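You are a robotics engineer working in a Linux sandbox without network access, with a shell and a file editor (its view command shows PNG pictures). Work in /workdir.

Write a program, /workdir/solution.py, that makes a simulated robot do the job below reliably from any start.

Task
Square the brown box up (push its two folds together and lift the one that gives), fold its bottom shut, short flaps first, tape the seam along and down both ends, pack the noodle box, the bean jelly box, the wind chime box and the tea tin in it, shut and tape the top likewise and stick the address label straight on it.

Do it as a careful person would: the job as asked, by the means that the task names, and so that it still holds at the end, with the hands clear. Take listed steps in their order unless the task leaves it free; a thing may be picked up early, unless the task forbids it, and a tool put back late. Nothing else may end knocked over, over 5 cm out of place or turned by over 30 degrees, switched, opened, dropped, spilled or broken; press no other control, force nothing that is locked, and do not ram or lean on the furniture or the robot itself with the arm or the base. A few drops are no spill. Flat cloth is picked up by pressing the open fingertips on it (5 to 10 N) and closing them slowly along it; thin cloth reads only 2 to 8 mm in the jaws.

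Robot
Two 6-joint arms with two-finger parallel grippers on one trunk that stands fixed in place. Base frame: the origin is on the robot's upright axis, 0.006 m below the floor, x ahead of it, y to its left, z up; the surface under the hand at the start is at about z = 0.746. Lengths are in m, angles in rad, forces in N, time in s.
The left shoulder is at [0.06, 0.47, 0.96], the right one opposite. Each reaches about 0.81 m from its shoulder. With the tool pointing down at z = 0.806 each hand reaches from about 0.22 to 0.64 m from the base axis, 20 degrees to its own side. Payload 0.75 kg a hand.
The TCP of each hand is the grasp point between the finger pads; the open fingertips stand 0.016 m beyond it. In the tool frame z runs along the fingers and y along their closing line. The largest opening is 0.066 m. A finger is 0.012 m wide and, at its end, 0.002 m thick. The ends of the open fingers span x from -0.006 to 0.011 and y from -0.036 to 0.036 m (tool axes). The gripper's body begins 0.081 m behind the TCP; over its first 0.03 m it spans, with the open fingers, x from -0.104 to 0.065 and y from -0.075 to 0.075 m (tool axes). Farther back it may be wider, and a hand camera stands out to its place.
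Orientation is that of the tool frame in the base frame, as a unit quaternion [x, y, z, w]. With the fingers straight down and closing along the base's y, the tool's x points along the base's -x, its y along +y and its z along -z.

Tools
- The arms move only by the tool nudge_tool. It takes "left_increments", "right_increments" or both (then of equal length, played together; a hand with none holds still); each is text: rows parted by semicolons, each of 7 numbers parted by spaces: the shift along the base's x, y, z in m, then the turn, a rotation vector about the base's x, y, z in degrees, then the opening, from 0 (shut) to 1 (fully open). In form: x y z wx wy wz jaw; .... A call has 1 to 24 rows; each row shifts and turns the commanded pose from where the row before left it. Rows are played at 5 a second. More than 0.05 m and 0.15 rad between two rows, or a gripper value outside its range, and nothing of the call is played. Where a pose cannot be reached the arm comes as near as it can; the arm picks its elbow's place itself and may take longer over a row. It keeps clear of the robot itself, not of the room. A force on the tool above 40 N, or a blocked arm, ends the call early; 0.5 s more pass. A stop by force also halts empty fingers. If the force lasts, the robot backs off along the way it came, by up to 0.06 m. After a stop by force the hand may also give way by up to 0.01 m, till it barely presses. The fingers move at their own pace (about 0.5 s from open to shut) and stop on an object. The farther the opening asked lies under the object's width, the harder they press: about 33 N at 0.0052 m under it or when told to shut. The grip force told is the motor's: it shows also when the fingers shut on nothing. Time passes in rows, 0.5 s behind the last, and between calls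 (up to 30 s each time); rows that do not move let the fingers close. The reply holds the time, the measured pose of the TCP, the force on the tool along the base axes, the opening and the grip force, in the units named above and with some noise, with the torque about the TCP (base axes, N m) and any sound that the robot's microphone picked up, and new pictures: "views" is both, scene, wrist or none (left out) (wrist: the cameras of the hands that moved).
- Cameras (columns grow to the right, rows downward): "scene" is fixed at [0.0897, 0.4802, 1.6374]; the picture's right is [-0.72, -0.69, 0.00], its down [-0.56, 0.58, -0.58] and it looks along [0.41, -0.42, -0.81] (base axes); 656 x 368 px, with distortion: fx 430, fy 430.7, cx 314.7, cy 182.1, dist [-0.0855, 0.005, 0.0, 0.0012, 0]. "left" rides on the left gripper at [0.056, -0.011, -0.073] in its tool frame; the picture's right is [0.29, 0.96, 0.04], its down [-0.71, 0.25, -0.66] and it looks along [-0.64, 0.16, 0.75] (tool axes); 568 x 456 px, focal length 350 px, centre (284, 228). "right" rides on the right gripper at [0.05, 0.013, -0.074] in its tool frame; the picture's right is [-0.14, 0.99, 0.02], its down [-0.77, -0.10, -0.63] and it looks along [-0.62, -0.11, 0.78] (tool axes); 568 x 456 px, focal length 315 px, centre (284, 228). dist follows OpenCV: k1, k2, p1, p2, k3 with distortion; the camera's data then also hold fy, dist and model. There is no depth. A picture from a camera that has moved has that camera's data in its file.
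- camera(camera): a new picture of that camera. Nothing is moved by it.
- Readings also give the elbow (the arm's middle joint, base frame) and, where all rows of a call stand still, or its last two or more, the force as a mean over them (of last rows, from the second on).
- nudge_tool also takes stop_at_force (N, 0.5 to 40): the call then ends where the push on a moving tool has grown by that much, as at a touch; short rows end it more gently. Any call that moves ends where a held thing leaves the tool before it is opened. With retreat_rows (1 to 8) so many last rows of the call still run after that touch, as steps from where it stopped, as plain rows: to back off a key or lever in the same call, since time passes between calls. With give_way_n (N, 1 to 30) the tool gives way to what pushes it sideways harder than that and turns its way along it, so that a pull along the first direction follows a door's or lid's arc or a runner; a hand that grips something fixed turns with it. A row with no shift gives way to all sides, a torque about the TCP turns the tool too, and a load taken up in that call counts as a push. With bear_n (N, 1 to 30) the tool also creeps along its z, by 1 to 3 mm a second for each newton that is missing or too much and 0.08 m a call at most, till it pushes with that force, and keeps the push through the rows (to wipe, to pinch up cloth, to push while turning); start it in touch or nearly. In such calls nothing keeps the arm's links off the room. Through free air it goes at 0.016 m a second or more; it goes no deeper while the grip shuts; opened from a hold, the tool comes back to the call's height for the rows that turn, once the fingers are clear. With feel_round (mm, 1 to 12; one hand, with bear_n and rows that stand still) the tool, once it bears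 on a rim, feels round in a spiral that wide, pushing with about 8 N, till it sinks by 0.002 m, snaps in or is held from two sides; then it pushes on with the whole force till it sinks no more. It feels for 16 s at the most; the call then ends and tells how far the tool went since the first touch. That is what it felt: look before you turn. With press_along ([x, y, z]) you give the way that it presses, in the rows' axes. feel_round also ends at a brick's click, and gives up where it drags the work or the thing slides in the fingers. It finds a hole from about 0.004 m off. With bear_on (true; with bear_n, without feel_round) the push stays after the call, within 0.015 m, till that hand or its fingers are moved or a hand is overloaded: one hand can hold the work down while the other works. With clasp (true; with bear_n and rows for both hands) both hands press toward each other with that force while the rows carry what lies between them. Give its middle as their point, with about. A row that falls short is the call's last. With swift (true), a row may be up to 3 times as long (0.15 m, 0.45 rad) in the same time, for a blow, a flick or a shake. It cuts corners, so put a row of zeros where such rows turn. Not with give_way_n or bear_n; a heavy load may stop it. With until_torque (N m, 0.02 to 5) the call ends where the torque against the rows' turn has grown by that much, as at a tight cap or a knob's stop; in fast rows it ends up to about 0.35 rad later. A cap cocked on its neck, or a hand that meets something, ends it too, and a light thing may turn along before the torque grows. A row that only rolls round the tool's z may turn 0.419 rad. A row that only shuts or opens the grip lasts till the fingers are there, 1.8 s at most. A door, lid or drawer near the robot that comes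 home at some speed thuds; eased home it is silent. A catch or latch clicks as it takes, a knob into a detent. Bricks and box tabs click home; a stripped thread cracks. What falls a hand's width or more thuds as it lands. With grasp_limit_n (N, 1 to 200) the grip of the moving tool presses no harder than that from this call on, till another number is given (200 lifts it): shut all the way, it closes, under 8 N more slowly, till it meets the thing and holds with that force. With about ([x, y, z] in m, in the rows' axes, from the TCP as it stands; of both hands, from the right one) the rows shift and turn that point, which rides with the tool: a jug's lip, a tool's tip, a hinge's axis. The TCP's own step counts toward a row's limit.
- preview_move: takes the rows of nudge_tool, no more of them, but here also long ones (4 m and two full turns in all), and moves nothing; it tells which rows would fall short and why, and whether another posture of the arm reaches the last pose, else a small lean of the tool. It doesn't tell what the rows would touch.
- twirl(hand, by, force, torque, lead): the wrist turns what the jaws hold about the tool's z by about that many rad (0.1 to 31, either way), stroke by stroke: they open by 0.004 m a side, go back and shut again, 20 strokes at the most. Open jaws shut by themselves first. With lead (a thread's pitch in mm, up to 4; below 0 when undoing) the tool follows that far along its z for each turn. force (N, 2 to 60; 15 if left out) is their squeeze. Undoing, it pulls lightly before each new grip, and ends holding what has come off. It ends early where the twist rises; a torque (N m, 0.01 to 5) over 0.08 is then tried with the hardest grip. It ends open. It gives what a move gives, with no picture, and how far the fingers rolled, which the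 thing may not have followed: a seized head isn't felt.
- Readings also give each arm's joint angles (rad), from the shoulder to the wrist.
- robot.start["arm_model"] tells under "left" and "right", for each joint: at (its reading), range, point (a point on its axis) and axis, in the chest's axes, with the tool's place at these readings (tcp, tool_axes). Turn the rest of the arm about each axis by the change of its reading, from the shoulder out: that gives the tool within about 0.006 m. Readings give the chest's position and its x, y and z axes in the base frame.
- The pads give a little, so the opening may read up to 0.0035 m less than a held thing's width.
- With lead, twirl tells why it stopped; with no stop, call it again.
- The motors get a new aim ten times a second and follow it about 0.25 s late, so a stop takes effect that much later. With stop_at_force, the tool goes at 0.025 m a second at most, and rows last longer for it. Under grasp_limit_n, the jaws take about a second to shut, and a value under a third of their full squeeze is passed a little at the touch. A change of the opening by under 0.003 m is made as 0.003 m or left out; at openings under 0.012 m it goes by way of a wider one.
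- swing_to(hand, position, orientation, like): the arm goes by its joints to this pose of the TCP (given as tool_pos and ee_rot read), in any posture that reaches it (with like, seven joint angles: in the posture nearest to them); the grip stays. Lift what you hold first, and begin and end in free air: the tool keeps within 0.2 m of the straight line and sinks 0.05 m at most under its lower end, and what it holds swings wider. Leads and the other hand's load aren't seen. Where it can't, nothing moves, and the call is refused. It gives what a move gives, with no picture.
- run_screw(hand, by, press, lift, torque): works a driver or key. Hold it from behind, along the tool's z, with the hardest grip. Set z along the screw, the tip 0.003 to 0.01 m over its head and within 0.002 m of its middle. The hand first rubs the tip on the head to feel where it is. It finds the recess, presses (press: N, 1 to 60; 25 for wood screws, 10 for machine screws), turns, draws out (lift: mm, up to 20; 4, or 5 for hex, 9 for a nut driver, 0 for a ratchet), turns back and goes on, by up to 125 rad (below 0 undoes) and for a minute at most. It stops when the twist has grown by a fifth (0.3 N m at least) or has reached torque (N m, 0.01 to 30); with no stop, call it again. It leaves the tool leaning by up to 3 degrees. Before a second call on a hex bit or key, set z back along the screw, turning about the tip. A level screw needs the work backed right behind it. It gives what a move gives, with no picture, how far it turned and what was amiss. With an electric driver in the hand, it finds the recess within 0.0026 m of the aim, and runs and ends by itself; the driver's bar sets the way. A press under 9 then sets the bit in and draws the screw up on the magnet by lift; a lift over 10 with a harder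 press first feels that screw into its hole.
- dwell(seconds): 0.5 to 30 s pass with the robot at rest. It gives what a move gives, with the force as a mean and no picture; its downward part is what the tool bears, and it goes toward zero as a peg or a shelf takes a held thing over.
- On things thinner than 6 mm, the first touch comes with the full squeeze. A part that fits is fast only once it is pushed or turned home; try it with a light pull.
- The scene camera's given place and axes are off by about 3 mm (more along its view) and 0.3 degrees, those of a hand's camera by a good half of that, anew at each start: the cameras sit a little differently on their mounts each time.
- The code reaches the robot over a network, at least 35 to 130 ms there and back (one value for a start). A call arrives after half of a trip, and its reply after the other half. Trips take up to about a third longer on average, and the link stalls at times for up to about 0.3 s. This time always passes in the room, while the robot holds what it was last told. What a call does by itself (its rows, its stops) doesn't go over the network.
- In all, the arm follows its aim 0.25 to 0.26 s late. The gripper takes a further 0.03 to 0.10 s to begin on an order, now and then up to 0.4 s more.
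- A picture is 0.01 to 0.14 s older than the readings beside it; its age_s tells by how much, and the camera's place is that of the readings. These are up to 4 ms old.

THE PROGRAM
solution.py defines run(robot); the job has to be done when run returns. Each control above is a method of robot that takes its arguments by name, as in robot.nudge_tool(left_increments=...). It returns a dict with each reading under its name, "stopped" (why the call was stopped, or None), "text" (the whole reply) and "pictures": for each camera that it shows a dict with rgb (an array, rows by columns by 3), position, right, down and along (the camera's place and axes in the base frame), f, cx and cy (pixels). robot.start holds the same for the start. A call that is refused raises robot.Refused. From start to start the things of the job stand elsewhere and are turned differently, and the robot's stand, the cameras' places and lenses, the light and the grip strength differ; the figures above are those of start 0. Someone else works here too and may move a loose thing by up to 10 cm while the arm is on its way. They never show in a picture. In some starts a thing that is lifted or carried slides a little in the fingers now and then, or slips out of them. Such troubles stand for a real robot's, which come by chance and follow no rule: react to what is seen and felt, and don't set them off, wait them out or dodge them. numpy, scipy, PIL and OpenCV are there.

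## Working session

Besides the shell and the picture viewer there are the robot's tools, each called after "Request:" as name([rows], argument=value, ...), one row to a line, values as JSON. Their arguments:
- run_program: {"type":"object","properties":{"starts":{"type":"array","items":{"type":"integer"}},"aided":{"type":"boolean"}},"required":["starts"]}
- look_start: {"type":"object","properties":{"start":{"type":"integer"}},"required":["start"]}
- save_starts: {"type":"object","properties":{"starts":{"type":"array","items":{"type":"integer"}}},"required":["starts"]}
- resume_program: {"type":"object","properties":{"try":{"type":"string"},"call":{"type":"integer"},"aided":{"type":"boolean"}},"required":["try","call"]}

Start 0 reads:
clock: 0.0
left_tool_pos: [0.3635, 0.3186, 1.0279]
left_ee_rot: [0.0, 1.0, 0.002, -0.003]
left_contact_force: [-1.0, 0.1, 0.1]
left_torque: [0.01, 0.06, 0.01]
left_gripper_width: 0.066
left_grasp_force: 0.1
left_joint angles: [0.464, -0.056, 0.0, 1.745, 0.0, 1.461, 0.463]
left_elbow: [0.0979, 0.4511, 1.2629]
right_tool_pos: [0.3492, -0.0562, 0.9772]
right_ee_rot: [-0.001, 1.0, -0.006, -0.004]
right_contact_force: [-0.1, 0.4, 1.2]
right_torque: [-0.02, 0.02, 0.0]
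right_gripper_width: 0.066
right_grasp_force: 0.0
right_joint angles: [0.962, 0.552, 0.0, 1.044, 0.0, 1.562, 0.958]
right_elbow: [0.179, -0.3, 1.1842]
chest position: [-0.0, 0.0002, 0.9602]
chest axes: [[1.0, 0.0, 0.0], [0.0, 1.0, 0.0], [0.0, 0.0, 1.0]]
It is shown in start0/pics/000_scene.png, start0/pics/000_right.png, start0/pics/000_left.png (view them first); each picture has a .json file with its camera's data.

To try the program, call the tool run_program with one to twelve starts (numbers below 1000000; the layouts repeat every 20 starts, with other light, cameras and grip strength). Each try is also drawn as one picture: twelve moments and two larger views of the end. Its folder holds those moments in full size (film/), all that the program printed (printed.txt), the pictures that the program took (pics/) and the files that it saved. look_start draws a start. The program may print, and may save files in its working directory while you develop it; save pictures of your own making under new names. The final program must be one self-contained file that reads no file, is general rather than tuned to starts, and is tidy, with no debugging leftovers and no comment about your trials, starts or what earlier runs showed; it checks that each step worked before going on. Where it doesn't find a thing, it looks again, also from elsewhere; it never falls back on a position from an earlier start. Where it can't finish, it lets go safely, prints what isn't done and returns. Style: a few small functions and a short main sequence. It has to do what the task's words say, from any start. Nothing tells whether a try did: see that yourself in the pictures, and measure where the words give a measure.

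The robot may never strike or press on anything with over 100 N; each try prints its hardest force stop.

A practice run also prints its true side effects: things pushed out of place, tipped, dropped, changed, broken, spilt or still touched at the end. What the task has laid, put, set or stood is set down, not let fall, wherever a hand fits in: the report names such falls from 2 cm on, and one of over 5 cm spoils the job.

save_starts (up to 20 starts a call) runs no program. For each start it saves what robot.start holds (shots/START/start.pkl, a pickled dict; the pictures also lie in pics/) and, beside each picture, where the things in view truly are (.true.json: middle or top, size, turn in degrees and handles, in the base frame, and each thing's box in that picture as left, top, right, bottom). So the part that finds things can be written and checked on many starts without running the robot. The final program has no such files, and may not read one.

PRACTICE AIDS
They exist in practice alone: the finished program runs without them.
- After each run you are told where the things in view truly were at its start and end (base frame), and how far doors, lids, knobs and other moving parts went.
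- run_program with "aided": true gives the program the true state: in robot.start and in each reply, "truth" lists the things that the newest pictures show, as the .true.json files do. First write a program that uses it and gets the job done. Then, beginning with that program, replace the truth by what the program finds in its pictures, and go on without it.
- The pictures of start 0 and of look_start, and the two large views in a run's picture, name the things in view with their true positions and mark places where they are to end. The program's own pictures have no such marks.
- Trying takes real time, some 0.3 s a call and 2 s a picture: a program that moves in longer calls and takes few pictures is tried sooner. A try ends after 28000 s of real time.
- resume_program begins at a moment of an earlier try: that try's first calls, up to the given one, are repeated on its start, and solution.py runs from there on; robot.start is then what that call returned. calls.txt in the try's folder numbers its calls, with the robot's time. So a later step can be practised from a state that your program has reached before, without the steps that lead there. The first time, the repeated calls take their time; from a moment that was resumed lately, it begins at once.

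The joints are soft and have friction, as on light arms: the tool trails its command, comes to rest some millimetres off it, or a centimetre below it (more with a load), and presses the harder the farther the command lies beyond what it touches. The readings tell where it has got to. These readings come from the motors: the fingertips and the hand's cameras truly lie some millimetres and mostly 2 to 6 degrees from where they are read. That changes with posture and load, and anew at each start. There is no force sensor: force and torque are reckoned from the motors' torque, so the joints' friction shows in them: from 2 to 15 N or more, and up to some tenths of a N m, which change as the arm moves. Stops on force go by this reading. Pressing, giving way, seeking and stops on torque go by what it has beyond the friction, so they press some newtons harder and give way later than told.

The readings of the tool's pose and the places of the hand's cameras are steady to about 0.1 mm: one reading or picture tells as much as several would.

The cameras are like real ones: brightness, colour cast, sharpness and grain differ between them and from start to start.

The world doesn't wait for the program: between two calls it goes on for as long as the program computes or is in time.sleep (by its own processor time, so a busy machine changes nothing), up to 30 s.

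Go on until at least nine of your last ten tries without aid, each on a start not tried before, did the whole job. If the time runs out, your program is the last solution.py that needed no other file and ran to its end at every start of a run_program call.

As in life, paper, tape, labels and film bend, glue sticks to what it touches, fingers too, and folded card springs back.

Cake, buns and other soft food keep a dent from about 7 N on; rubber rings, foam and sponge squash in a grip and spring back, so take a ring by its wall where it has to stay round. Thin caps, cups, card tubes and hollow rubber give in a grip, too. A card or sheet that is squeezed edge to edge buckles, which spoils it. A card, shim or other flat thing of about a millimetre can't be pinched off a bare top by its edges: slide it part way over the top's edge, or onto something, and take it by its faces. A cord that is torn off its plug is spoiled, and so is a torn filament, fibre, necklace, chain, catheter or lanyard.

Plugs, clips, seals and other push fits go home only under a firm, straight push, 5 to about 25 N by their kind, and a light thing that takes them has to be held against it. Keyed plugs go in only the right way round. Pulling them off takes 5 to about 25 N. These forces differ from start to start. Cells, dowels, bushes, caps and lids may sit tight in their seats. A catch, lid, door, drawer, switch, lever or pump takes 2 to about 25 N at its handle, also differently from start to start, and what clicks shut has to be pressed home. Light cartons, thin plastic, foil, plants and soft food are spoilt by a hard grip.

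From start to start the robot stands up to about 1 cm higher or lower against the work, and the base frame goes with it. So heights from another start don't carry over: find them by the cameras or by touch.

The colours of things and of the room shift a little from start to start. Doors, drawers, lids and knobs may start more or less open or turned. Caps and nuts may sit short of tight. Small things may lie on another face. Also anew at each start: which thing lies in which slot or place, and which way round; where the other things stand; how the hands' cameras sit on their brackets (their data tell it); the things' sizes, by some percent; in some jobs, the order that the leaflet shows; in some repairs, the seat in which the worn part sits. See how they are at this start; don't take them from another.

```bash
cd /workdir; ls -laR . | head -50; cat start0/pics/*.json; nproc; free -g; python3 -c "import cv2, scipy, numpy; print(cv2.__version__, scipy.__version__, numpy.__version__)"; python3 --version
```

```text
.:
total 16
drwxr-xr-x  4 agent agent 4096 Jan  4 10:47 .
drwxr-xr-x 22 root  root  4096 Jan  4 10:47 ..
drwxr-xr-x  2 agent agent 4096 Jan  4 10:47 pics
drwxr-xr-x  3 agent agent 4096 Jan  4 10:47 start0

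./pics:
total 8
drwxr-xr-x 2 agent agent 4096 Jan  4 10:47 .
drwxr-xr-x 4 agent agent 4096 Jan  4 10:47 ..

./start0:
total 12
drwxr-xr-x 3 agent agent 4096 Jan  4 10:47 .
drwxr-xr-x 4 agent agent 4096 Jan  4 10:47 ..
drwxr-xr-x 2 agent agent 4096 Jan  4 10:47 pics

./start0/pics:
total 1140
drwxr-xr-x 2 agent agent   4096 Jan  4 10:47 .
drwxr-xr-x 3 agent agent   4096 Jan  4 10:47 ..
-rw-r--r-- 1 agent agent    198 Jan  1  1970 000_left.json
-rw-r--r-- 1 agent agent 367168 Jan  1  1970 000_left.png
-rw-r--r-- 1 agent agent    200 Jan  1  1970 000_right.json
-rw-r--r-- 1 agent agent 406561 Jan  1  1970 000_right.png
-rw-r--r-- 1 agent agent    270 Jan  1  1970 000_scene.json
-rw-r--r-- 1 agent agent 367330 Jan  1  1970 000_scene.png
{"position": [0.3083, 0.3083, 1.1006], "right": [-0.2922, 0.9556, -0.0366], "down": [0.7159, 0.2439, 0.6542], "along": [0.6341, 0.165, -0.7554], "f": 350.2, "cx": 284.0, "cy": 228.0, "age_s": 0.033}{"position": [0.3005, -0.0413, 1.0501], "right": [0.1437, 0.989, -0.0335], "down": [0.7749, -0.0915, 0.6255], "along": [0.6156, -0.1159, -0.7796], "f": 314.8, "cx": 284.0, "cy": 228.0, "age_s": 0.037}{"position": [0.0897, 0.4802, 1.6374], "right": [-0.7198, -0.6941, 0.0], "down": [-0.563, 0.5838, -0.585], "along": [0.4061, -0.4211, -0.811], "f": 430.0, "cx": 314.7, "cy": 182.1, "fy": 430.7, "dist": [-0.0855, 0.005, 0.0, 0.0012, 0], "model": "radial", "age_s": 0.063}2
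               total        used        free      shared  buff/cache   available
Mem:               3           0           3           0           0           3
Swap:              0           0           0
4.12.0 1.16.1 2.3.5
Python 3.13.15
```

View /workdir/start0/pics/000_scene.png

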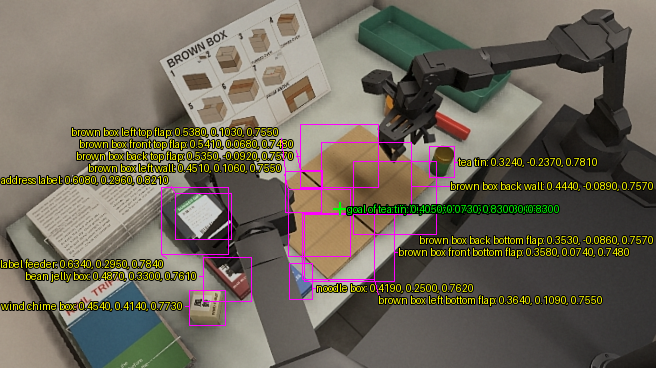

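View /workdir/start0/pics/000_right.png

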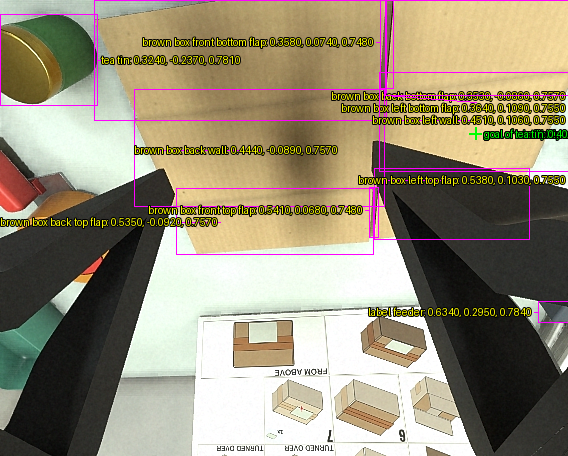

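View /workdir/start0/pics/000_left.png

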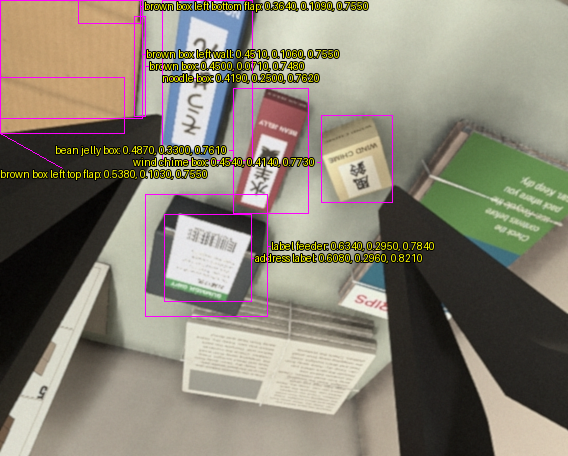

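Request:
save_starts(starts=[0,1,2,3,4,5,6,7,8,9,10,11,12,13,14,15,16,17,18,19])

```text
shots/0: start.pkl, pics/000_scene.true.json, pics/000_right.true.json, pics/000_left.true.json
shots/1: start.pkl, pics/000_scene.true.json, pics/000_right.true.json, pics/000_left.true.json
shots/2: start.pkl, pics/000_scene.true.json, pics/000_right.true.json, pics/000_left.true.json
shots/3: start.pkl, pics/000_scene.true.json, pics/000_right.true.json, pics/000_left.true.json
shots/4: start.pkl, pics/000_scene.true.json, pics/000_right.true.json, pics/000_left.true.json
shots/5: start.pkl, pics/000_scene.true.json, pics/000_right.true.json, pics/000_left.true.json
shots/6: start.pkl, pics/000_scene.true.json, pics/000_right.true.json, pics/000_left.true.json
shots/7: start.pkl, pics/000_scene.true.json, pics/000_right.true.json, pics/000_left.true.json
shots/8: start.pkl, pics/000_scene.true.json, pics/000_right.true.json, pics/000_left.true.json
shots/9: start.pkl, pics/000_scene.true.json, pics/000_right.true.json, pics/000_left.true.json
shots/10: start.pkl, pics/000_scene.true.json, pics/000_right.true.json, pics/000_left.true.json
shots/11: start.pkl, pics/000_scene.true.json, pics/000_right.true.json, pics/000_left.true.json
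shots/12: start.pkl, pics/000_scene.true.json, pics/000_right.true.json, pics/000_left.true.json
shots/13: start.pkl, pics/000_scene.true.json, pics/000_right.true.json, pics/000_left.true.json
shots/14: start.pkl, pics/000_scene.true.json, pics/000_right.true.json, pics/000_left.true.json
shots/15: start.pkl, pics/000_scene.true.json, pics/000_right.true.json, pics/000_left.true.json
shots/16: start.pkl, pics/000_scene.true.json, pics/000_right.true.json, pics/000_left.true.json
shots/17: start.pkl, pics/000_scene.true.json, pics/000_right.true.json, pics/000_left.true.json
shots/18: start.pkl, pics/000_scene.true.json, pics/000_right.true.json, pics/000_left.true.json
shots/19: start.pkl, pics/000_scene.true.json, pics/000_right.true.json, pics/000_left.true.json
```

Request:
look_start(start=1)

```text
clock: 0.0
left_tool_pos: [0.3372, 0.248, 1.0137]
left_ee_rot: [0.0, 1.0, 0.003, -0.003]
left_contact_force: [-0.4, 1.4, 0.5]
left_torque: [0.09, 0.01, -0.02]
left_gripper_width: 0.0659
left_grasp_force: 0.0
left_joint angles: [0.675, 0.003, 0.0, 1.723, 0.0, 1.426, 0.675]
left_elbow: [0.107, 0.432, 1.2601]
right_tool_pos: [0.3496, -0.0573, 1.0269]
right_ee_rot: [0.0, 1.0, -0.007, -0.003]
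right_contact_force: [-1.6, -1.5, -0.9]
right_torque: [0.05, 0.0, -0.02]
right_gripper_width: 0.0659
right_grasp_force: 0.0
right_joint angles: [0.96, 0.564, 0.0, 0.857, -0.002, 1.737, 0.958]
right_elbow: [0.1811, -0.298, 1.182]
chest position: [0.0001, -0.0, 0.96]
chest axes: [[1.0, 0.0, 0.0], [0.0, 1.0, 0.0], [0.0, 0.0, 1.0]]
pictures: runs/002_start1/pics/000_scene.png, runs/002_start1/pics/000_right.png, runs/002_start1/pics/000_left.png
```

```bash
cd /workdir; ls -R shots/0; python3 -c "
import json
d=json.load(open('shots/0/pics/000_scene.true.json'))
print(type(d))
for k in (d if isinstance(d,list) else d.items()): print(k)
"; python3 -c "
import pickle,pprint
d=pickle.load(open('shots/0/start.pkl','rb'))
for k,v in d.items():
    if k=='pictures':
        for c,p in v.items(): print(c,{a:(b if a!='rgb' else b.shape) for a,b in p.items()})
    else: print(k); pprint.pprint(v,width=200)
"
```

```text
shots/0:
pics
start.pkl

shots/0/pics:
000_left.json
000_left.png
000_left.true.json
000_right.json
000_right.png
000_right.true.json
000_scene.json
000_scene.png
000_scene.true.json
<class 'dict'>
('time_s', 0.0)
('things', [{'name': 'brown box', 'centre': [0.45, 0.071, 0.748], 'size': [0.23, 0.101, 0.004], 'yaw': -92.0, 'tilt': 0, 'foot_top_z': [0.746, 0.75]}, {'name': 'noodle box', 'centre': [0.419, 0.25, 0.762], 'size': [0.05, 0.17, 0.032], 'yaw': -91.0, 'tilt': 0, 'foot_top_z': [0.746, 0.778], 'box': [289, 263, 312, 299]}, {'name': 'brown box inside', 'top': [0.405, 0.073, 0.83], 'size': [0.218, 0.148], 'yaw': -92.0}, {'name': 'bean jelly box', 'centre': [0.487, 0.33, 0.761], 'size': [0.044, 0.125, 0.03], 'yaw': -90.0, 'tilt': 0, 'foot_top_z': [0.746, 0.776], 'box': [203, 257, 251, 301]}, {'name': 'wind chime box', 'centre': [0.454, 0.414, 0.773], 'size': [0.054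, 0.056, 0.054], 'yaw': -49.0, 'tilt': 0, 'foot_top_z': [0.746, 0.8], 'box': [189, 290, 225, 325]}, {'name': 'tea tin', 'centre': [0.324, -0.237, 0.781], 'size': [0.048, 0.048, 0.069], 'yaw': -74.0, 'tilt': 0, 'foot_top_z': [0.746, 0.816], 'box': [429, 146, 454, 177]}, {'name': 'address label', 'centre': [0.608, 0.296, 0.821], 'size': [0.076, 0.114, 0.0], 'yaw': -92.0, 'tilt': 0, 'foot_top_z': [0.821, 0.822], 'box': [175, 193, 231, 239]}, {'name': 'brown box back bottom flap', 'centre': [0.353, -0.086, 0.757], 'handles': [[0.319, -0.122, 0.757]], 'moves': 'turns', 'axis': [-0.03, -1.0, 0.0], 'pivot': [0.394, -0.087, 0.757], 'now': 0.0, 'shut_open': [90.0, 0.0], 'box': [353, 161, 436, 234]}, {'name': 'brown box back wall', 'centre': [0.444, -0.089, 0.757], 'moves': 'turns', 'axis': [-1.0, 0.03, 0.0], 'pivot': [0.44, -0.204, 0.755], 'now': 178.0, 'shut_open': [90.0, 0.0], 'box': [321, 142, 411, 214]}, {'name': 'brown box front bottom flap', 'centre': [0.358, 0.074, 0.748], 'handles': [[0.327, 0.113, 0.748]], 'moves': 'turns', 'axis': [0.03, 1.0, 0.0], 'pivot': [0.399, 0.073, 0.748], 'now': 0.0, 'shut_open': [90.0, 0.0], 'box': [304, 214, 394, 281]}, {'name': 'brown box left bottom flap', 'centre': [0.364, 0.109, 0.755], 'handles': [[0.33, 0.085, 0.756]], 'moves': 'turns', 'axis': [-0.03, -1.0, 0.03], 'pivot': [0.404, 0.108, 0.755], 'now': 0.0, 'shut_open': [90.0, 0.0], 'box': [302, 213, 374, 279]}, {'name': 'brown box left wall', 'centre': [0.451, 0.106, 0.755], 'moves': 'turns', 'axis': [-1.0, 0.03, 0.0], 'pivot': [0.448, 0.026, 0.756], 'now': 2.0, 'shut_open': [90.0, 0.0], 'box': [288, 189, 350, 256]}, {'name': 'brown box back top flap', 'centre': [0.535, -0.092, 0.757], 'handles': [[0.568, -0.093, 0.757]], 'moves': 'turns', 'axis': [0.03, 1.0, 0.0], 'pivot': [0.495, -0.091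, 0.757], 'now': 0.0, 'shut_open': [90.0, 0.0], 'box': [300, 124, 378, 187]}, {'name': 'brown box front top flap', 'centre': [0.541, 0.068, 0.748], 'handles': [[0.573, 0.067, 0.748]], 'moves': 'turns', 'axis': [-0.03, -1.0, 0.0], 'pivot': [0.5, 0.069, 0.748], 'now': 0.0, 'shut_open': [90.0, 0.0], 'box': [300, 170, 322, 188]}, {'name': 'brown box left top flap', 'centre': [0.538, 0.103, 0.755], 'handles': [[0.571, 0.102, 0.755]], 'moves': 'turns', 'axis': [0.03, 1.0, -0.03], 'pivot': [0.498, 0.104, 0.755], 'now': 0.0, 'shut_open': [90.0, 0.0], 'box': [285, 171, 321, 212]}, {'name': 'label feeder', 'centre': [0.634, 0.295, 0.784], 'size': [0.12, 0.118, 0.075], 'yaw': -92.0, 'tilt': 0, 'foot_top_z': [0.746, 0.821], 'box': [161, 187, 228, 254]}])
stopped
None
text
('clock: 0.0\n'
 'left_tool_pos: [0.3635, 0.3186, 1.0279]\n'
 'left_ee_rot: [0.0, 1.0, 0.002, -0.003]\n'
 'left_contact_force: [-1.0, 0.1, 0.1]\n'
 'left_torque: [0.01, 0.06, 0.01]\n'
 'left_gripper_width: 0.066\n'
 'left_grasp_force: 0.1\n'
 'left_joint angles: [0.464, -0.056, 0.0, 1.745, 0.0, 1.461, 0.463]\n'
 'left_elbow: [0.0979, 0.4511, 1.2629]\n'
 'right_tool_pos: [0.3492, -0.0562, 0.9772]\n'
 'right_ee_rot: [-0.001, 1.0, -0.006, -0.004]\n'
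 'right_contact_force: [-0.1, 0.4, 1.2]\n'
 'right_torque: [-0.02, 0.02, 0.0]\n'
 'right_gripper_width: 0.066\n'
 'right_grasp_force: 0.0\n'
 'right_joint angles: [0.962, 0.552, 0.0, 1.044, 0.0, 1.562, 0.958]\n'
 'right_elbow: [0.179, -0.3, 1.1842]\n'
 'chest position: [-0.0, 0.0002, 0.9602]\n'
 'chest axes: [[1.0, 0.0, 0.0], [0.0, 1.0, 0.0], [0.0, 0.0, 1.0]]')
clock
0.0
left_tool_pos
[0.3635, 0.3186, 1.0279]
left_ee_rot
[0.0, 1.0, 0.002, -0.003]
left_contact_force
[-1.0, 0.1, 0.1]
left_torque
[0.01, 0.06, 0.01]
left_gripper_width
0.066
left_grasp_force
0.1
left_joint angles
[0.464, -0.056, 0.0, 1.745, 0.0, 1.461, 0.463]
left_elbow
[0.0979, 0.4511, 1.2629]
right_tool_pos
[0.3492, -0.0562, 0.9772]
right_ee_rot
[-0.001, 1.0, -0.006, -0.004]
right_contact_force
[-0.1, 0.4, 1.2]
right_torque
[-0.02, 0.02, 0.0]
right_gripper_width
0.066
right_grasp_force
0.0
right_joint angles
[0.962, 0.552, 0.0, 1.044, 0.0, 1.562, 0.958]
right_elbow
[0.179, -0.3, 1.1842]
chest position
[-0.0, 0.0002, 0.9602]
chest axes
[[1.0, 0.0, 0.0], [0.0, 1.0, 0.0], [0.0, 0.0, 1.0]]
scene {'position': array([0.0897, 0.4802, 1.6374]), 'right': array([-0.7198, -0.6941,  0.    ]), 'down': array([-0.563 ,  0.5838, -0.585 ]), 'along': array([ 0.4061, -0.4211, -0.811 ]), 'f': 430.0, 'cx': 314.7, 'cy': 182.1, 'fy': 430.7, 'dist': array([-0.0855,  0.005 ,  0.    ,  0.0012,  0.    ]), 'model': 'radial', 'age_s': 0.063, 'rgb': (368, 656, 3)}
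right {'position': array([ 0.3005, -0.0413,  1.0501]), 'right': array([ 0.1437,  0.989 , -0.0335]), 'down': array([ 0.7749, -0.0915,  0.6255]), 'along': array([ 0.6156, -0.1159, -0.7796]), 'f': 314.8, 'cx': 284.0, 'cy': 228.0, 'age_s': 0.037, 'rgb': (456, 568, 3)}
left {'position': array([0.3083, 0.3083, 1.1006]), 'right': array([-0.2922,  0.9556, -0.0366]), 'down': array([0.7159, 0.2439, 0.6542]), 'along': array([ 0.6341,  0.165 , -0.7554]), 'f': 350.2, 'cx': 284.0, 'cy': 228.0, 'age_s': 0.033, 'rgb': (456, 568, 3)}
arm_model
{'left': {'at': [0.46356, -0.05603, 0.0, 1.74481, -0.00052, 1.46049, 0.46251],
          'axis': [[0.0, 0.0, -1.0], [0.4472, 0.8944, 0.0], [0.0, 0.0, 0.0], [0.4472, 0.8944, 0.0], [-0.8882, 0.4441, 0.1176], [0.4472, 0.8944, 0.0005], [0.0066, -0.0038, 1.0]],
          'point': [[0.06, 0.47, -0.0481], [0.06, 0.47, 0.0], [0.06, 0.47, 0.0], [0.0981, 0.4509, 0.3029], [0.2758, 0.3621, 0.2794], [0.3646, 0.3177, 0.2676], [0.3639, 0.3181, 0.1629]],
          'range': [[-3.05433, 3.05433], [-1.81514, 1.22173], [0.0, 0.0], [0.03491, 3.10669], [-3.05433, 3.05433], [-1.8326, 2.19911], [-3.05433, 3.05433]],
          'slides': [False, False, False, False, False, False, False],
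          'tcp': [0.3634, 0.3185, 0.0679],
          'tool_axes': [[-1.0, 0.0004, 0.0058], [0.0004, 1.0, 0.0038], [-0.0058, 0.0038, -1.0]]},
 'right': {'at': [0.96115, 0.55135, 0.0, 1.04371, 0.00035, 1.5612, 0.95801],
           'axis': [[0.0, 0.0, 1.0], [-0.8198, 0.5726, 0.0], [0.0, 0.0, 0.0], [-0.8198, 0.5726, 0.0], [0.5724, 0.8196, -0.0244], [-0.8198, 0.5726, 0.0004], [-0.0088, -0.012, -0.9999]],
           'point': [[0.06, -0.47, -0.048], [0.06, -0.47, 0.0], [0.06, -0.47, 0.0], [0.179, -0.2996, 0.2243], [0.2935, -0.1356, 0.2195], [0.3508, -0.0537, 0.217], [0.3498, -0.0549, 0.1123]],
           'range': [[-3.05433, 3.05433], [-1.81514, 1.22173], [0.0, 0.0], [0.03491, 3.10669], [-3.05433, 3.05433], [-1.8326, 2.19911], [-3.05433, 3.05433]],
           'slides': [False, False, False, False, False, False, False],
           'tcp': [0.3491, -0.0561, 0.0173],
           'tool_axes': [[-1.0, -0.0023, 0.008], [-0.0024, 0.9999, -0.0119], [-0.008, -0.012, -0.9999]]}}
```

```bash
cd /workdir; mkdir -p tmp; python3 -c "
import cv2
im=cv2.imread('shots/0/pics/000_scene.png'); cv2.imwrite('tmp/a.png',cv2.resize(im,None,fx=2.6,fy=2.6,interpolation=cv2.INTER_CUBIC))
"
```

```text
(no output)
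```

View /workdir/tmp/a.png

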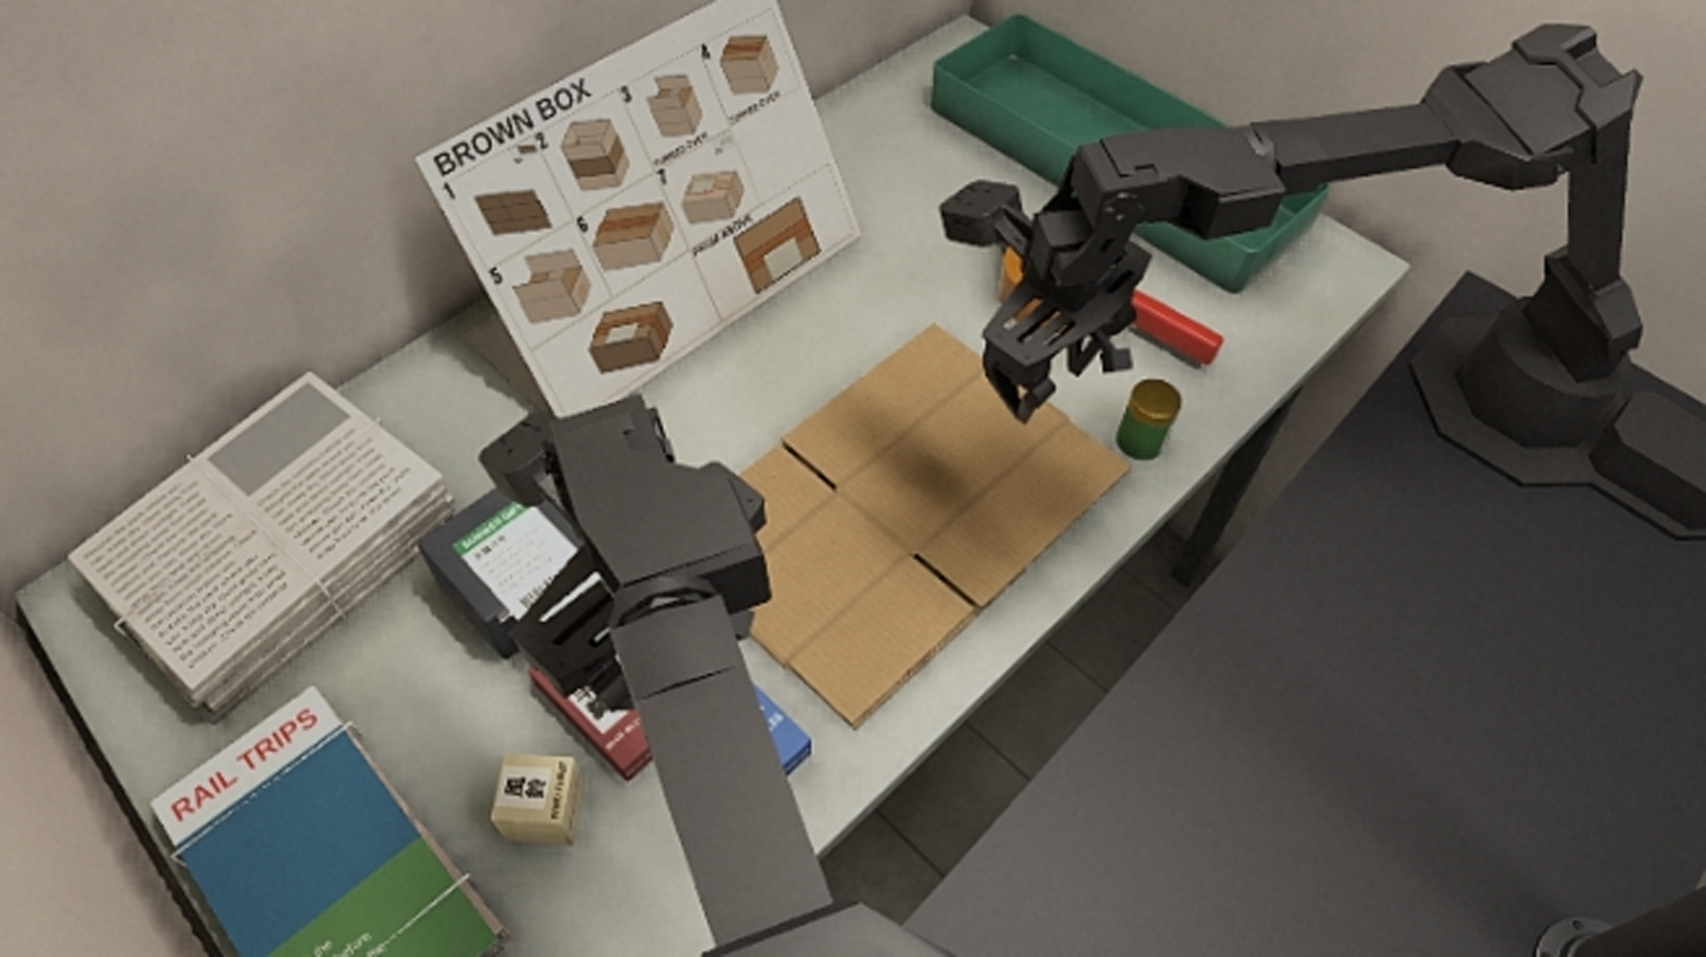

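```bash
cd /workdir; python3 -c "
import cv2, numpy as np
ims=[cv2.imread(f'shots/{i}/pics/000_scene.png') for i in range(1,13)]
cv2.imwrite('tmp/a.png',np.vstack([np.hstack(ims[i*3:i*3+3]) for i in range(4)]))
"; python3 -c "
import json
names={}
for i in range(20):
    seen={}
    for c in ['scene','left','right']:
        for t in json.load(open(f'shots/{i}/pics/000_{c}.true.json'))['things']:
            seen[t['name']]=t
    for n,t in seen.items(): names.setdefault(n,[]).append((i,t))
for n,l in names.items():
    if 'flap' in n or 'wall' in n: print(n,len(l)); continue
    print(n)
    for i,t in l: print('  ',i,t.get('centre',t.get('top')),t.get('size'),t.get('yaw'),t.get('tilt'))
" > tmp/truth.txt; grep -v '^  ' tmp/truth.txt; head -21 tmp/truth.txt
```

```text
brown box
noodle box
brown box inside
bean jelly box
wind chime box
tea tin
address label
brown box back bottom flap 20
brown box back wall 20
brown box front bottom flap 20
brown box left bottom flap 20
brown box left wall 20
brown box back top flap 20
brown box front top flap 16
brown box left top flap 14
label feeder
magazine bundle
brown box right wall 7
brown box right top flap 4
brown box right bottom flap 6
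red tape gun
brown box
   0 [0.45, 0.071, 0.748] [0.23, 0.101, 0.004] -92.0 0
   1 [0.499, 0.057, 0.747] [0.23, 0.101, 0.004] -86.0 0
   2 [0.487, -0.015, 0.735] [0.23, 0.101, 0.004] -111.0 0
   3 [0.461, -0.035, 0.74] [0.23, 0.101, 0.004] -94.0 0
   4 [0.475, 0.079, 0.742] [0.23, 0.101, 0.004] -94.0 0
   5 [0.371, -0.024, 0.744] [0.23, 0.101, 0.004] -70.0 0
   6 [0.363, -0.036, 0.739] [0.23, 0.101, 0.004] -68.0 0
   7 [0.408, 0.0, 0.734] [0.23, 0.101, 0.004] -92.0 0
   8 [0.462, 0.032, 0.743] [0.23, 0.101, 0.004] -98.0 0
   9 [0.471, 0.068, 0.745] [0.23, 0.101, 0.004] -103.0 0
   10 [0.423, -0.005, 0.751] [0.23, 0.101, 0.004] -84.0 0
   11 [0.446, 0.055, 0.735] [0.23, 0.101, 0.004] -97.0 0
   12 [0.446, -0.034, 0.744] [0.23, 0.101, 0.004] -77.0 0
   13 [0.468, 0.025, 0.744] [0.23, 0.101, 0.004] -97.0 0
   14 [0.49, 0.052, 0.737] [0.23, 0.101, 0.004] -87.0 0
   15 [0.404, 0.101, 0.75] [0.23, 0.101, 0.004] -90.0 0
   16 [0.486, -0.022, 0.739] [0.23, 0.101, 0.004] -100.0 0
   17 [0.391, 0.125, 0.749] [0.23, 0.101, 0.004] -82.0 0
   19 [0.409, 0.058, 0.737] [0.23, 0.101, 0.004] -84.0 0
noodle box
```

View /workdir/tmp/a.png

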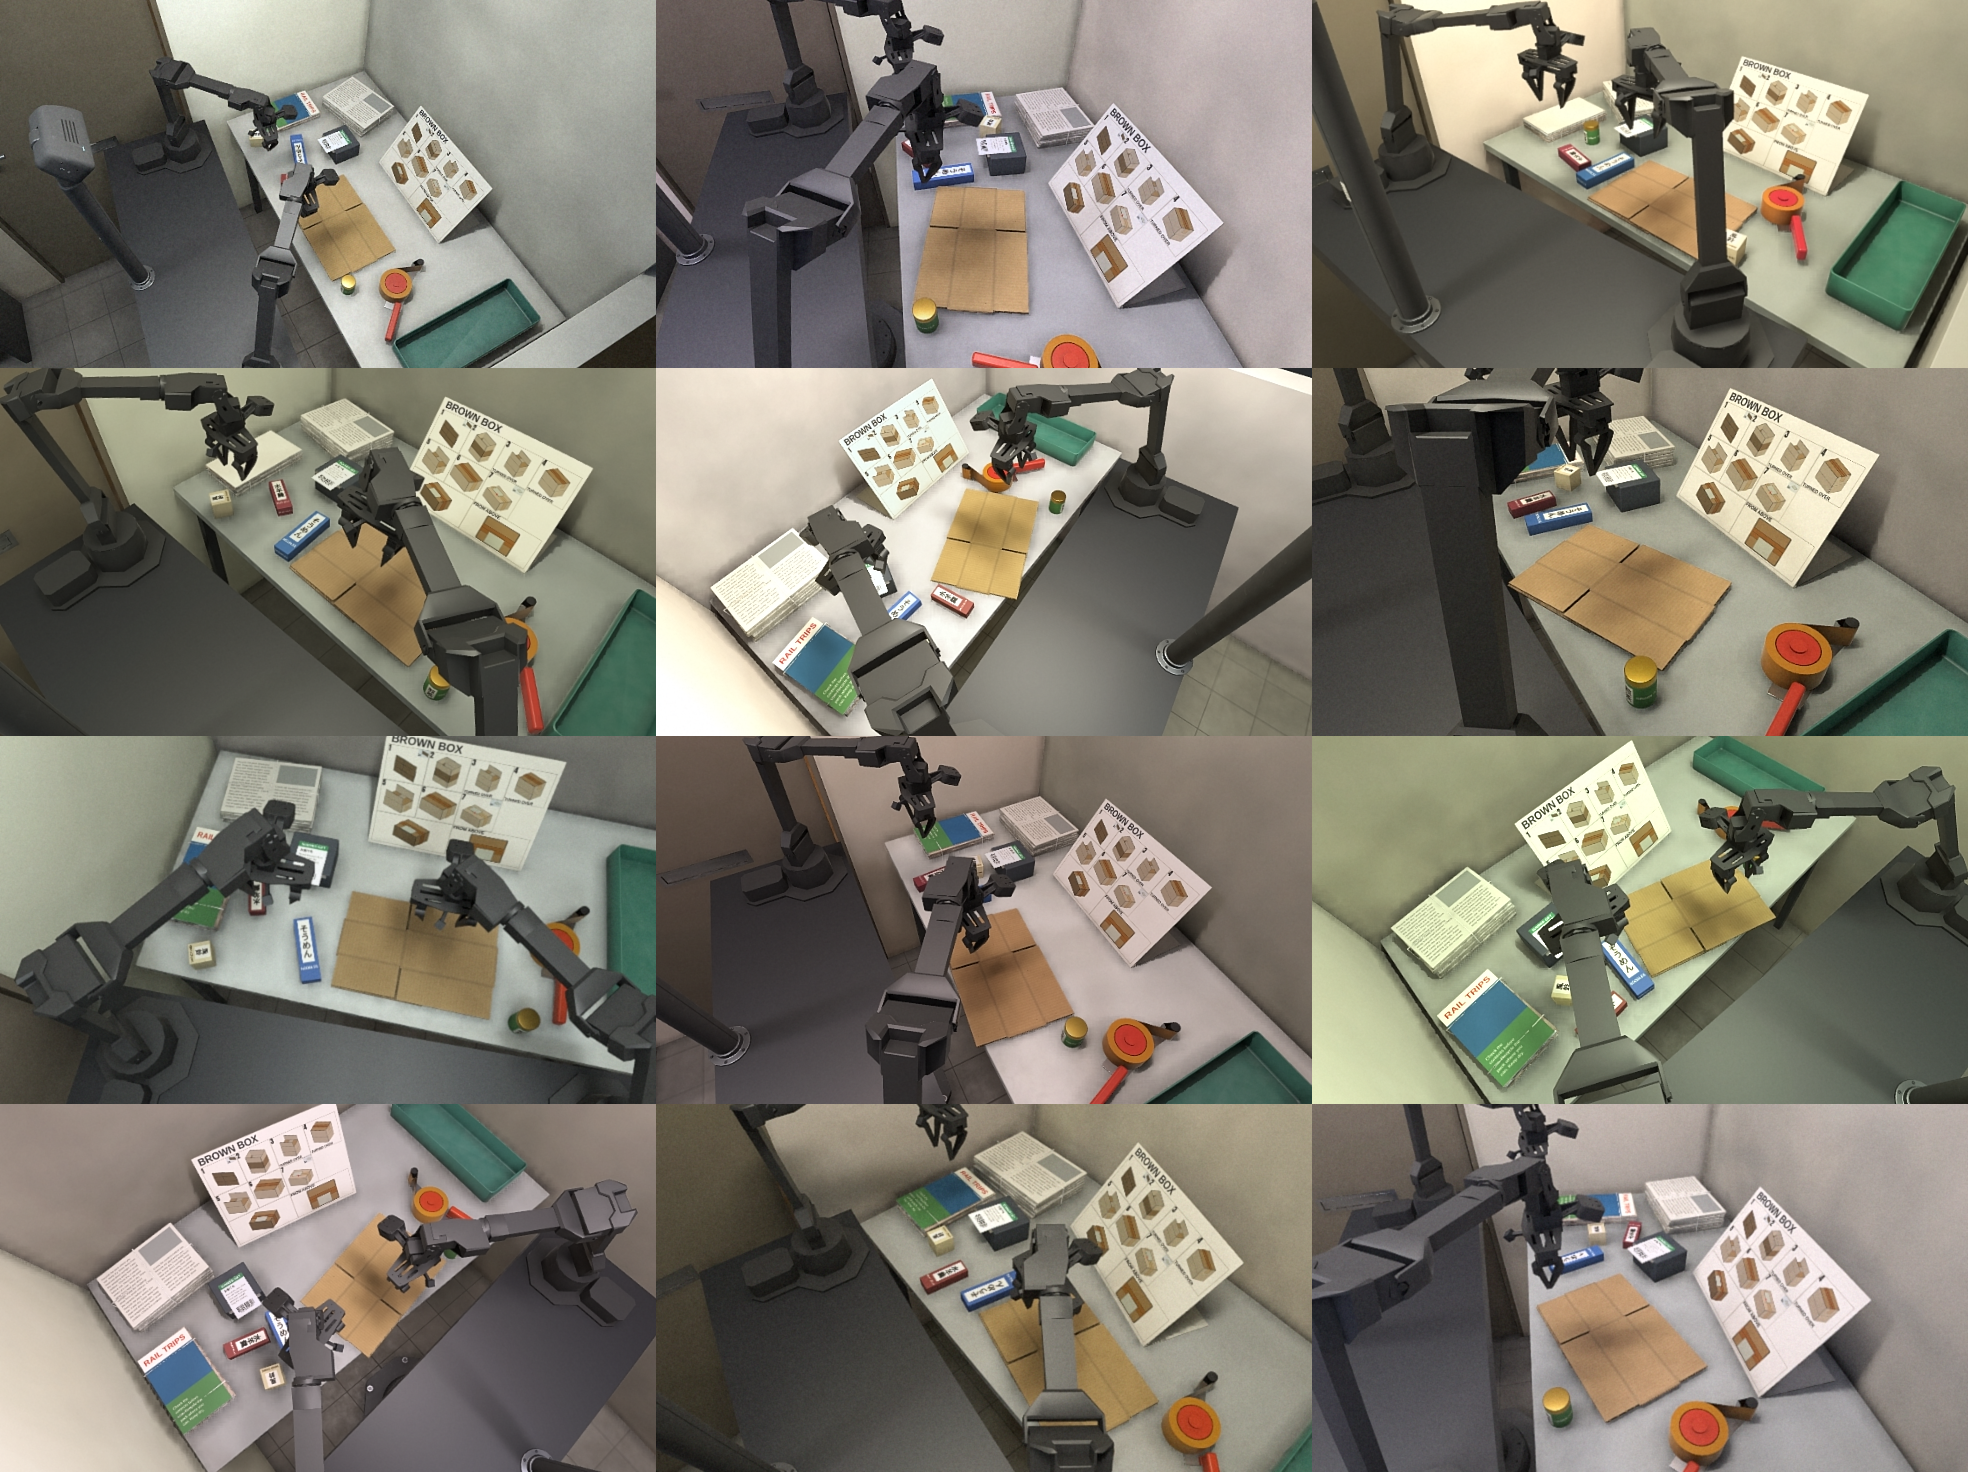

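```bash
cd /workdir; python3 -c "
import json,pickle
for i in range(20):
    seen={}
    for c in ['scene','left','right']:
        for t in json.load(open(f'shots/{i}/pics/000_{c}.true.json'))['things']:
            seen[t['name']]=t
    d=pickle.load(open(f'shots/{i}/start.pkl','rb'))
    s=f'{i:2d} '
    for n in ['noodle box','bean jelly box','wind chime box','tea tin','label feeder','red tape gun']:
        t=seen.get(n)
        s+= (f'{n[:4]} {t[\"centre\"][0]:.2f},{t[\"centre\"][1]:.2f},{t[\"yaw\"]:.0f} | ' if t else n[:4]+' - | ')
    p=d['pictures']['scene']
    print(s, p['position'].round(2), round(p['f']), p['model'])
for i in (3,6):
  for t in json.load(open(f'shots/{i}/pics/000_scene.true.json'))['things']:
    if 'gun' in t['name'] or 'right' in t['name'] or 'magaz' in t['name']: print(t)
import collections
sz=collections.defaultdict(set)
for i in range(20):
    for c in ['scene','left','right']:
        for t in json.load(open(f'shots/{i}/pics/000_{c}.true.json'))['things']:
            if 'size' in t: sz[t['name']].add(tuple(t['size']))
for k,v in sz.items(): print(k,sorted(v))
print(json.load(open(f'shots/3/pics/000_scene.true.json')).keys())
"
```

```text
 0 nood 0.42,0.25,-91 | bean 0.49,0.33,-90 | wind 0.45,0.41,-49 | tea  0.32,-0.24,-74 | labe 0.63,0.29,-92 | red  - |  [0.09 0.48 1.64] 430 radial
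 1 nood 0.49,0.35,167 | bean 0.43,0.22,-113 | wind 0.35,0.47,-110 | tea  0.43,-0.27,-92 | labe 0.66,0.30,-86 | red  - |  [ 0.08 -0.8   2.32] 480 radial
 2 nood 0.43,0.16,-96 | bean 0.38,0.29,29 | wind 0.64,0.34,141 | tea  0.29,-0.27,-104 | labe - | red  - |  [ 0.29 -0.64  1.53] 370 radial
 3 nood 0.46,0.13,-101 | bean 0.46,0.25,164 | wind 0.37,-0.34,-85 | tea  0.59,0.29,-112 | labe - | red  - |  [-0.42 -0.71  1.54] 489 radial
 4 nood 0.45,0.24,-88 | bean 0.51,0.40,-31 | wind 0.37,0.49,61 | tea  0.33,-0.25,-92 | labe - | red  0.48,-0.35,36 |  [-0.1  -0.31  1.6 ] 432 radial
 5 nood 0.46,0.28,175 | bean 0.36,0.15,-86 | wind - | tea  0.28,-0.34,-95 | labe 0.59,0.24,-120 | red  - |  [0.01 0.46 1.66] 351 radial
 6 nood 0.39,0.17,-102 | bean 0.36,0.27,-93 | wind 0.49,0.32,-152 | tea  0.29,-0.35,-87 | labe - | red  - |  [ 0.08 -0.69  1.37] 439 radial
 7 nood 0.36,0.19,-71 | bean 0.49,0.35,104 | wind 0.30,0.44,-158 | tea  0.27,-0.34,-99 | labe - | red  0.43,-0.42,-4 |  [0.02 0.07 1.83] 461 radial
 8 nood 0.47,0.23,-99 | bean 0.42,0.36,-86 | wind 0.56,0.34,-15 | tea  0.51,-0.30,-113 | labe 0.68,0.29,-93 | red  - |  [ 0.17 -0.51  1.62] 361 radial
 9 nood 0.43,0.24,-92 | bean 0.36,0.36,-171 | wind 0.46,0.39,-46 | tea  0.46,-0.26,-97 | labe 0.62,0.34,-82 | red  - |  [0.07 0.43 1.63] 376 radial
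10 nood 0.49,0.22,-108 | bean 0.55,0.32,160 | wind 0.43,0.32,64 | tea  0.33,-0.33,-91 | labe 0.68,0.23,-100 | red  - |  [0.25 0.25 1.81] 370 radial
11 nood 0.40,0.22,85 | bean 0.31,0.32,-92 | wind 0.36,0.43,89 | tea  0.35,-0.25,-67 | labe 0.53,0.39,-95 | red  - |  [ 0.04 -0.33  1.65] 434 radial
12 nood 0.44,0.19,100 | bean 0.64,0.26,151 | wind 0.53,0.28,172 | tea  0.29,-0.28,-68 | labe - | red  - |  [ 0.3  -0.69  1.46] 376 radial
13 nood 0.42,0.20,-89 | bean 0.37,0.33,100 | wind 0.41,0.41,-87 | tea  0.32,-0.29,-101 | labe - | red  - |  [ 0.27 -0.63  1.5 ] 369 radial
14 nood 0.54,0.28,17 | bean 0.43,0.28,-62 | wind 0.63,0.42,140 | tea  0.46,-0.29,-91 | labe 0.70,0.25,-100 | red  - |  [ 0.39 -0.65  1.43] 358 radial
15 nood 0.33,0.41,-26 | bean 0.37,0.27,86 | wind 0.51,0.44,-164 | tea  0.30,-0.21,-79 | labe - | red  - |  [ 0.26 -0.59  1.44] 351 radial
16 nood 0.51,0.22,-97 | bean 0.41,0.31,148 | wind 0.56,0.32,140 | tea  0.38,-0.33,-89 | labe - | red  - |  [ 0.2  -0.59  1.53] 326 radial
17 nood 0.59,0.34,-83 | bean 0.64,0.08,93 | wind 0.38,0.36,-61 | tea  0.40,-0.22,1 | labe - | red  - |  [ 0.28 -0.71  1.41] 475 radial
18 nood 0.46,0.20,-101 | bean 0.43,0.29,-82 | wind 0.36,-0.30,153 | tea  0.50,0.40,-79 | labe - | red  - |  [ 0.24 -0.51  1.66] 376 radial
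19 nood 0.47,0.42,100 | bean 0.22,0.46,-173 | wind 0.30,0.26,-18 | tea  0.32,-0.29,-88 | labe 0.56,0.30,-84 | red  - |  [ 0.3  -0.57  1.59] 341 radial
{'name': 'brown box right bottom flap', 'centre': [0.359, -0.222, 0.743], 'handles': [[0.329, -0.194, 0.742]], 'moves': 'turns', 'axis': [0.08, 1.0, -0.03], 'pivot': [0.4, -0.225, 0.743], 'now': -0.0, 'shut_open': [90.0, 0.0], 'box': [338, 234, 380, 257]}
{'name': 'brown box right bottom flap', 'centre': [0.353, -0.249, 0.742], 'handles': [[0.314, -0.237, 0.741]], 'moves': 'turns', 'axis': [-0.37, 0.93, -0.03], 'pivot': [0.391, -0.234, 0.742], 'now': -0.0, 'shut_open': [90.0, 0.0], 'box': [281, 265, 375, 303]}
{'name': 'brown box right wall', 'centre': [0.435, -0.217, 0.742], 'moves': 'turns', 'axis': [-0.93, -0.37, 0.0], 'pivot': [0.405, -0.143, 0.741], 'now': 2.0, 'shut_open': [90.0, 0.0], 'box': [377, 241, 402, 273]}
brown box [(0.23, 0.101, 0.004)]
noodle box [(0.046, 0.158, 0.03), (0.047, 0.159, 0.03), (0.048, 0.162, 0.03), (0.048, 0.162, 0.031), (0.048, 0.163, 0.031), (0.049, 0.165, 0.031), (0.049, 0.167, 0.031), (0.049, 0.168, 0.032), (0.05, 0.169, 0.032), (0.05, 0.17, 0.032), (0.05, 0.171, 0.032), (0.051, 0.174, 0.033), (0.052, 0.176, 0.033), (0.052, 0.177, 0.033), (0.052, 0.178, 0.034), (0.053, 0.182, 0.034), (0.054, 0.182, 0.034)]
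brown box inside [(0.218, 0.148)]
bean jelly box [(0.041, 0.116, 0.028), (0.041, 0.117, 0.028), (0.042, 0.119, 0.029), (0.042, 0.12, 0.029), (0.043, 0.121, 0.029), (0.043, 0.122, 0.029), (0.043, 0.123, 0.029), (0.044, 0.124, 0.03), (0.044, 0.125, 0.03), (0.045, 0.128, 0.031), (0.045, 0.129, 0.031), (0.046, 0.13, 0.031), (0.046, 0.131, 0.031), (0.047, 0.134, 0.032)]
wind chime box [(0.05, 0.052, 0.05), (0.051, 0.052, 0.051), (0.051, 0.053, 0.051), (0.052, 0.054, 0.052), (0.053, 0.055, 0.053), (0.054, 0.056, 0.054), (0.055, 0.057, 0.055), (0.056, 0.058, 0.056), (0.057, 0.059, 0.057), (0.058, 0.06, 0.058)]
tea tin [(0.048, 0.048, 0.067), (0.048, 0.048, 0.069), (0.048, 0.048, 0.072), (0.049, 0.049, 0.069), (0.049, 0.049, 0.07), (0.049, 0.049, 0.071), (0.05, 0.05, 0.067), (0.05, 0.05, 0.068), (0.05, 0.05, 0.07), (0.05, 0.05, 0.071), (0.051, 0.051, 0.067), (0.051, 0.051, 0.068), (0.051, 0.051, 0.069), (0.052, 0.052, 0.067), (0.052, 0.052, 0.069)]
address label [(0.076, 0.114, 0.0)]
label feeder [(0.12, 0.118, 0.075)]
magazine bundle [(0.155, 0.25, 0.034), (0.157, 0.252, 0.035)]
red tape gun [(0.307, 0.125, 0.058)]
dict_keys(['time_s', 'things'])
```

```bash
cd /workdir; cat > solution.py <<'EOF'
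import os, time
import numpy as np
from scipy.spatial.transform import Rotation as Rot

def run(robot):
    print(os.getcwd(), os.listdir('.'))
    print(os.path.exists('/workdir/tmp/truth.txt'))
    t=time.time()
    r=robot.nudge_tool(left_increments=';'.join(['0 0.03 0.01 0 0 0 1']*8), right_increments=';'.join(['0 -0.04 0.0 0 0 0 1']*8))
    print(time.time()-t); print(r['text']); print(r.keys())
    for c in ('scene','right','left'):
        t=time.time()
        r=robot.camera(camera=c)
        print(time.time()-t); 
    print(r['text']); print(r.keys())
    r=robot.camera(camera='right')
    for t in r['truth']: print(t)
    r=robot.preview_move(right_increments='0.3 0.3 0 0 0 0 1')
    print(r)
EOF
```

```text
(no output)
```

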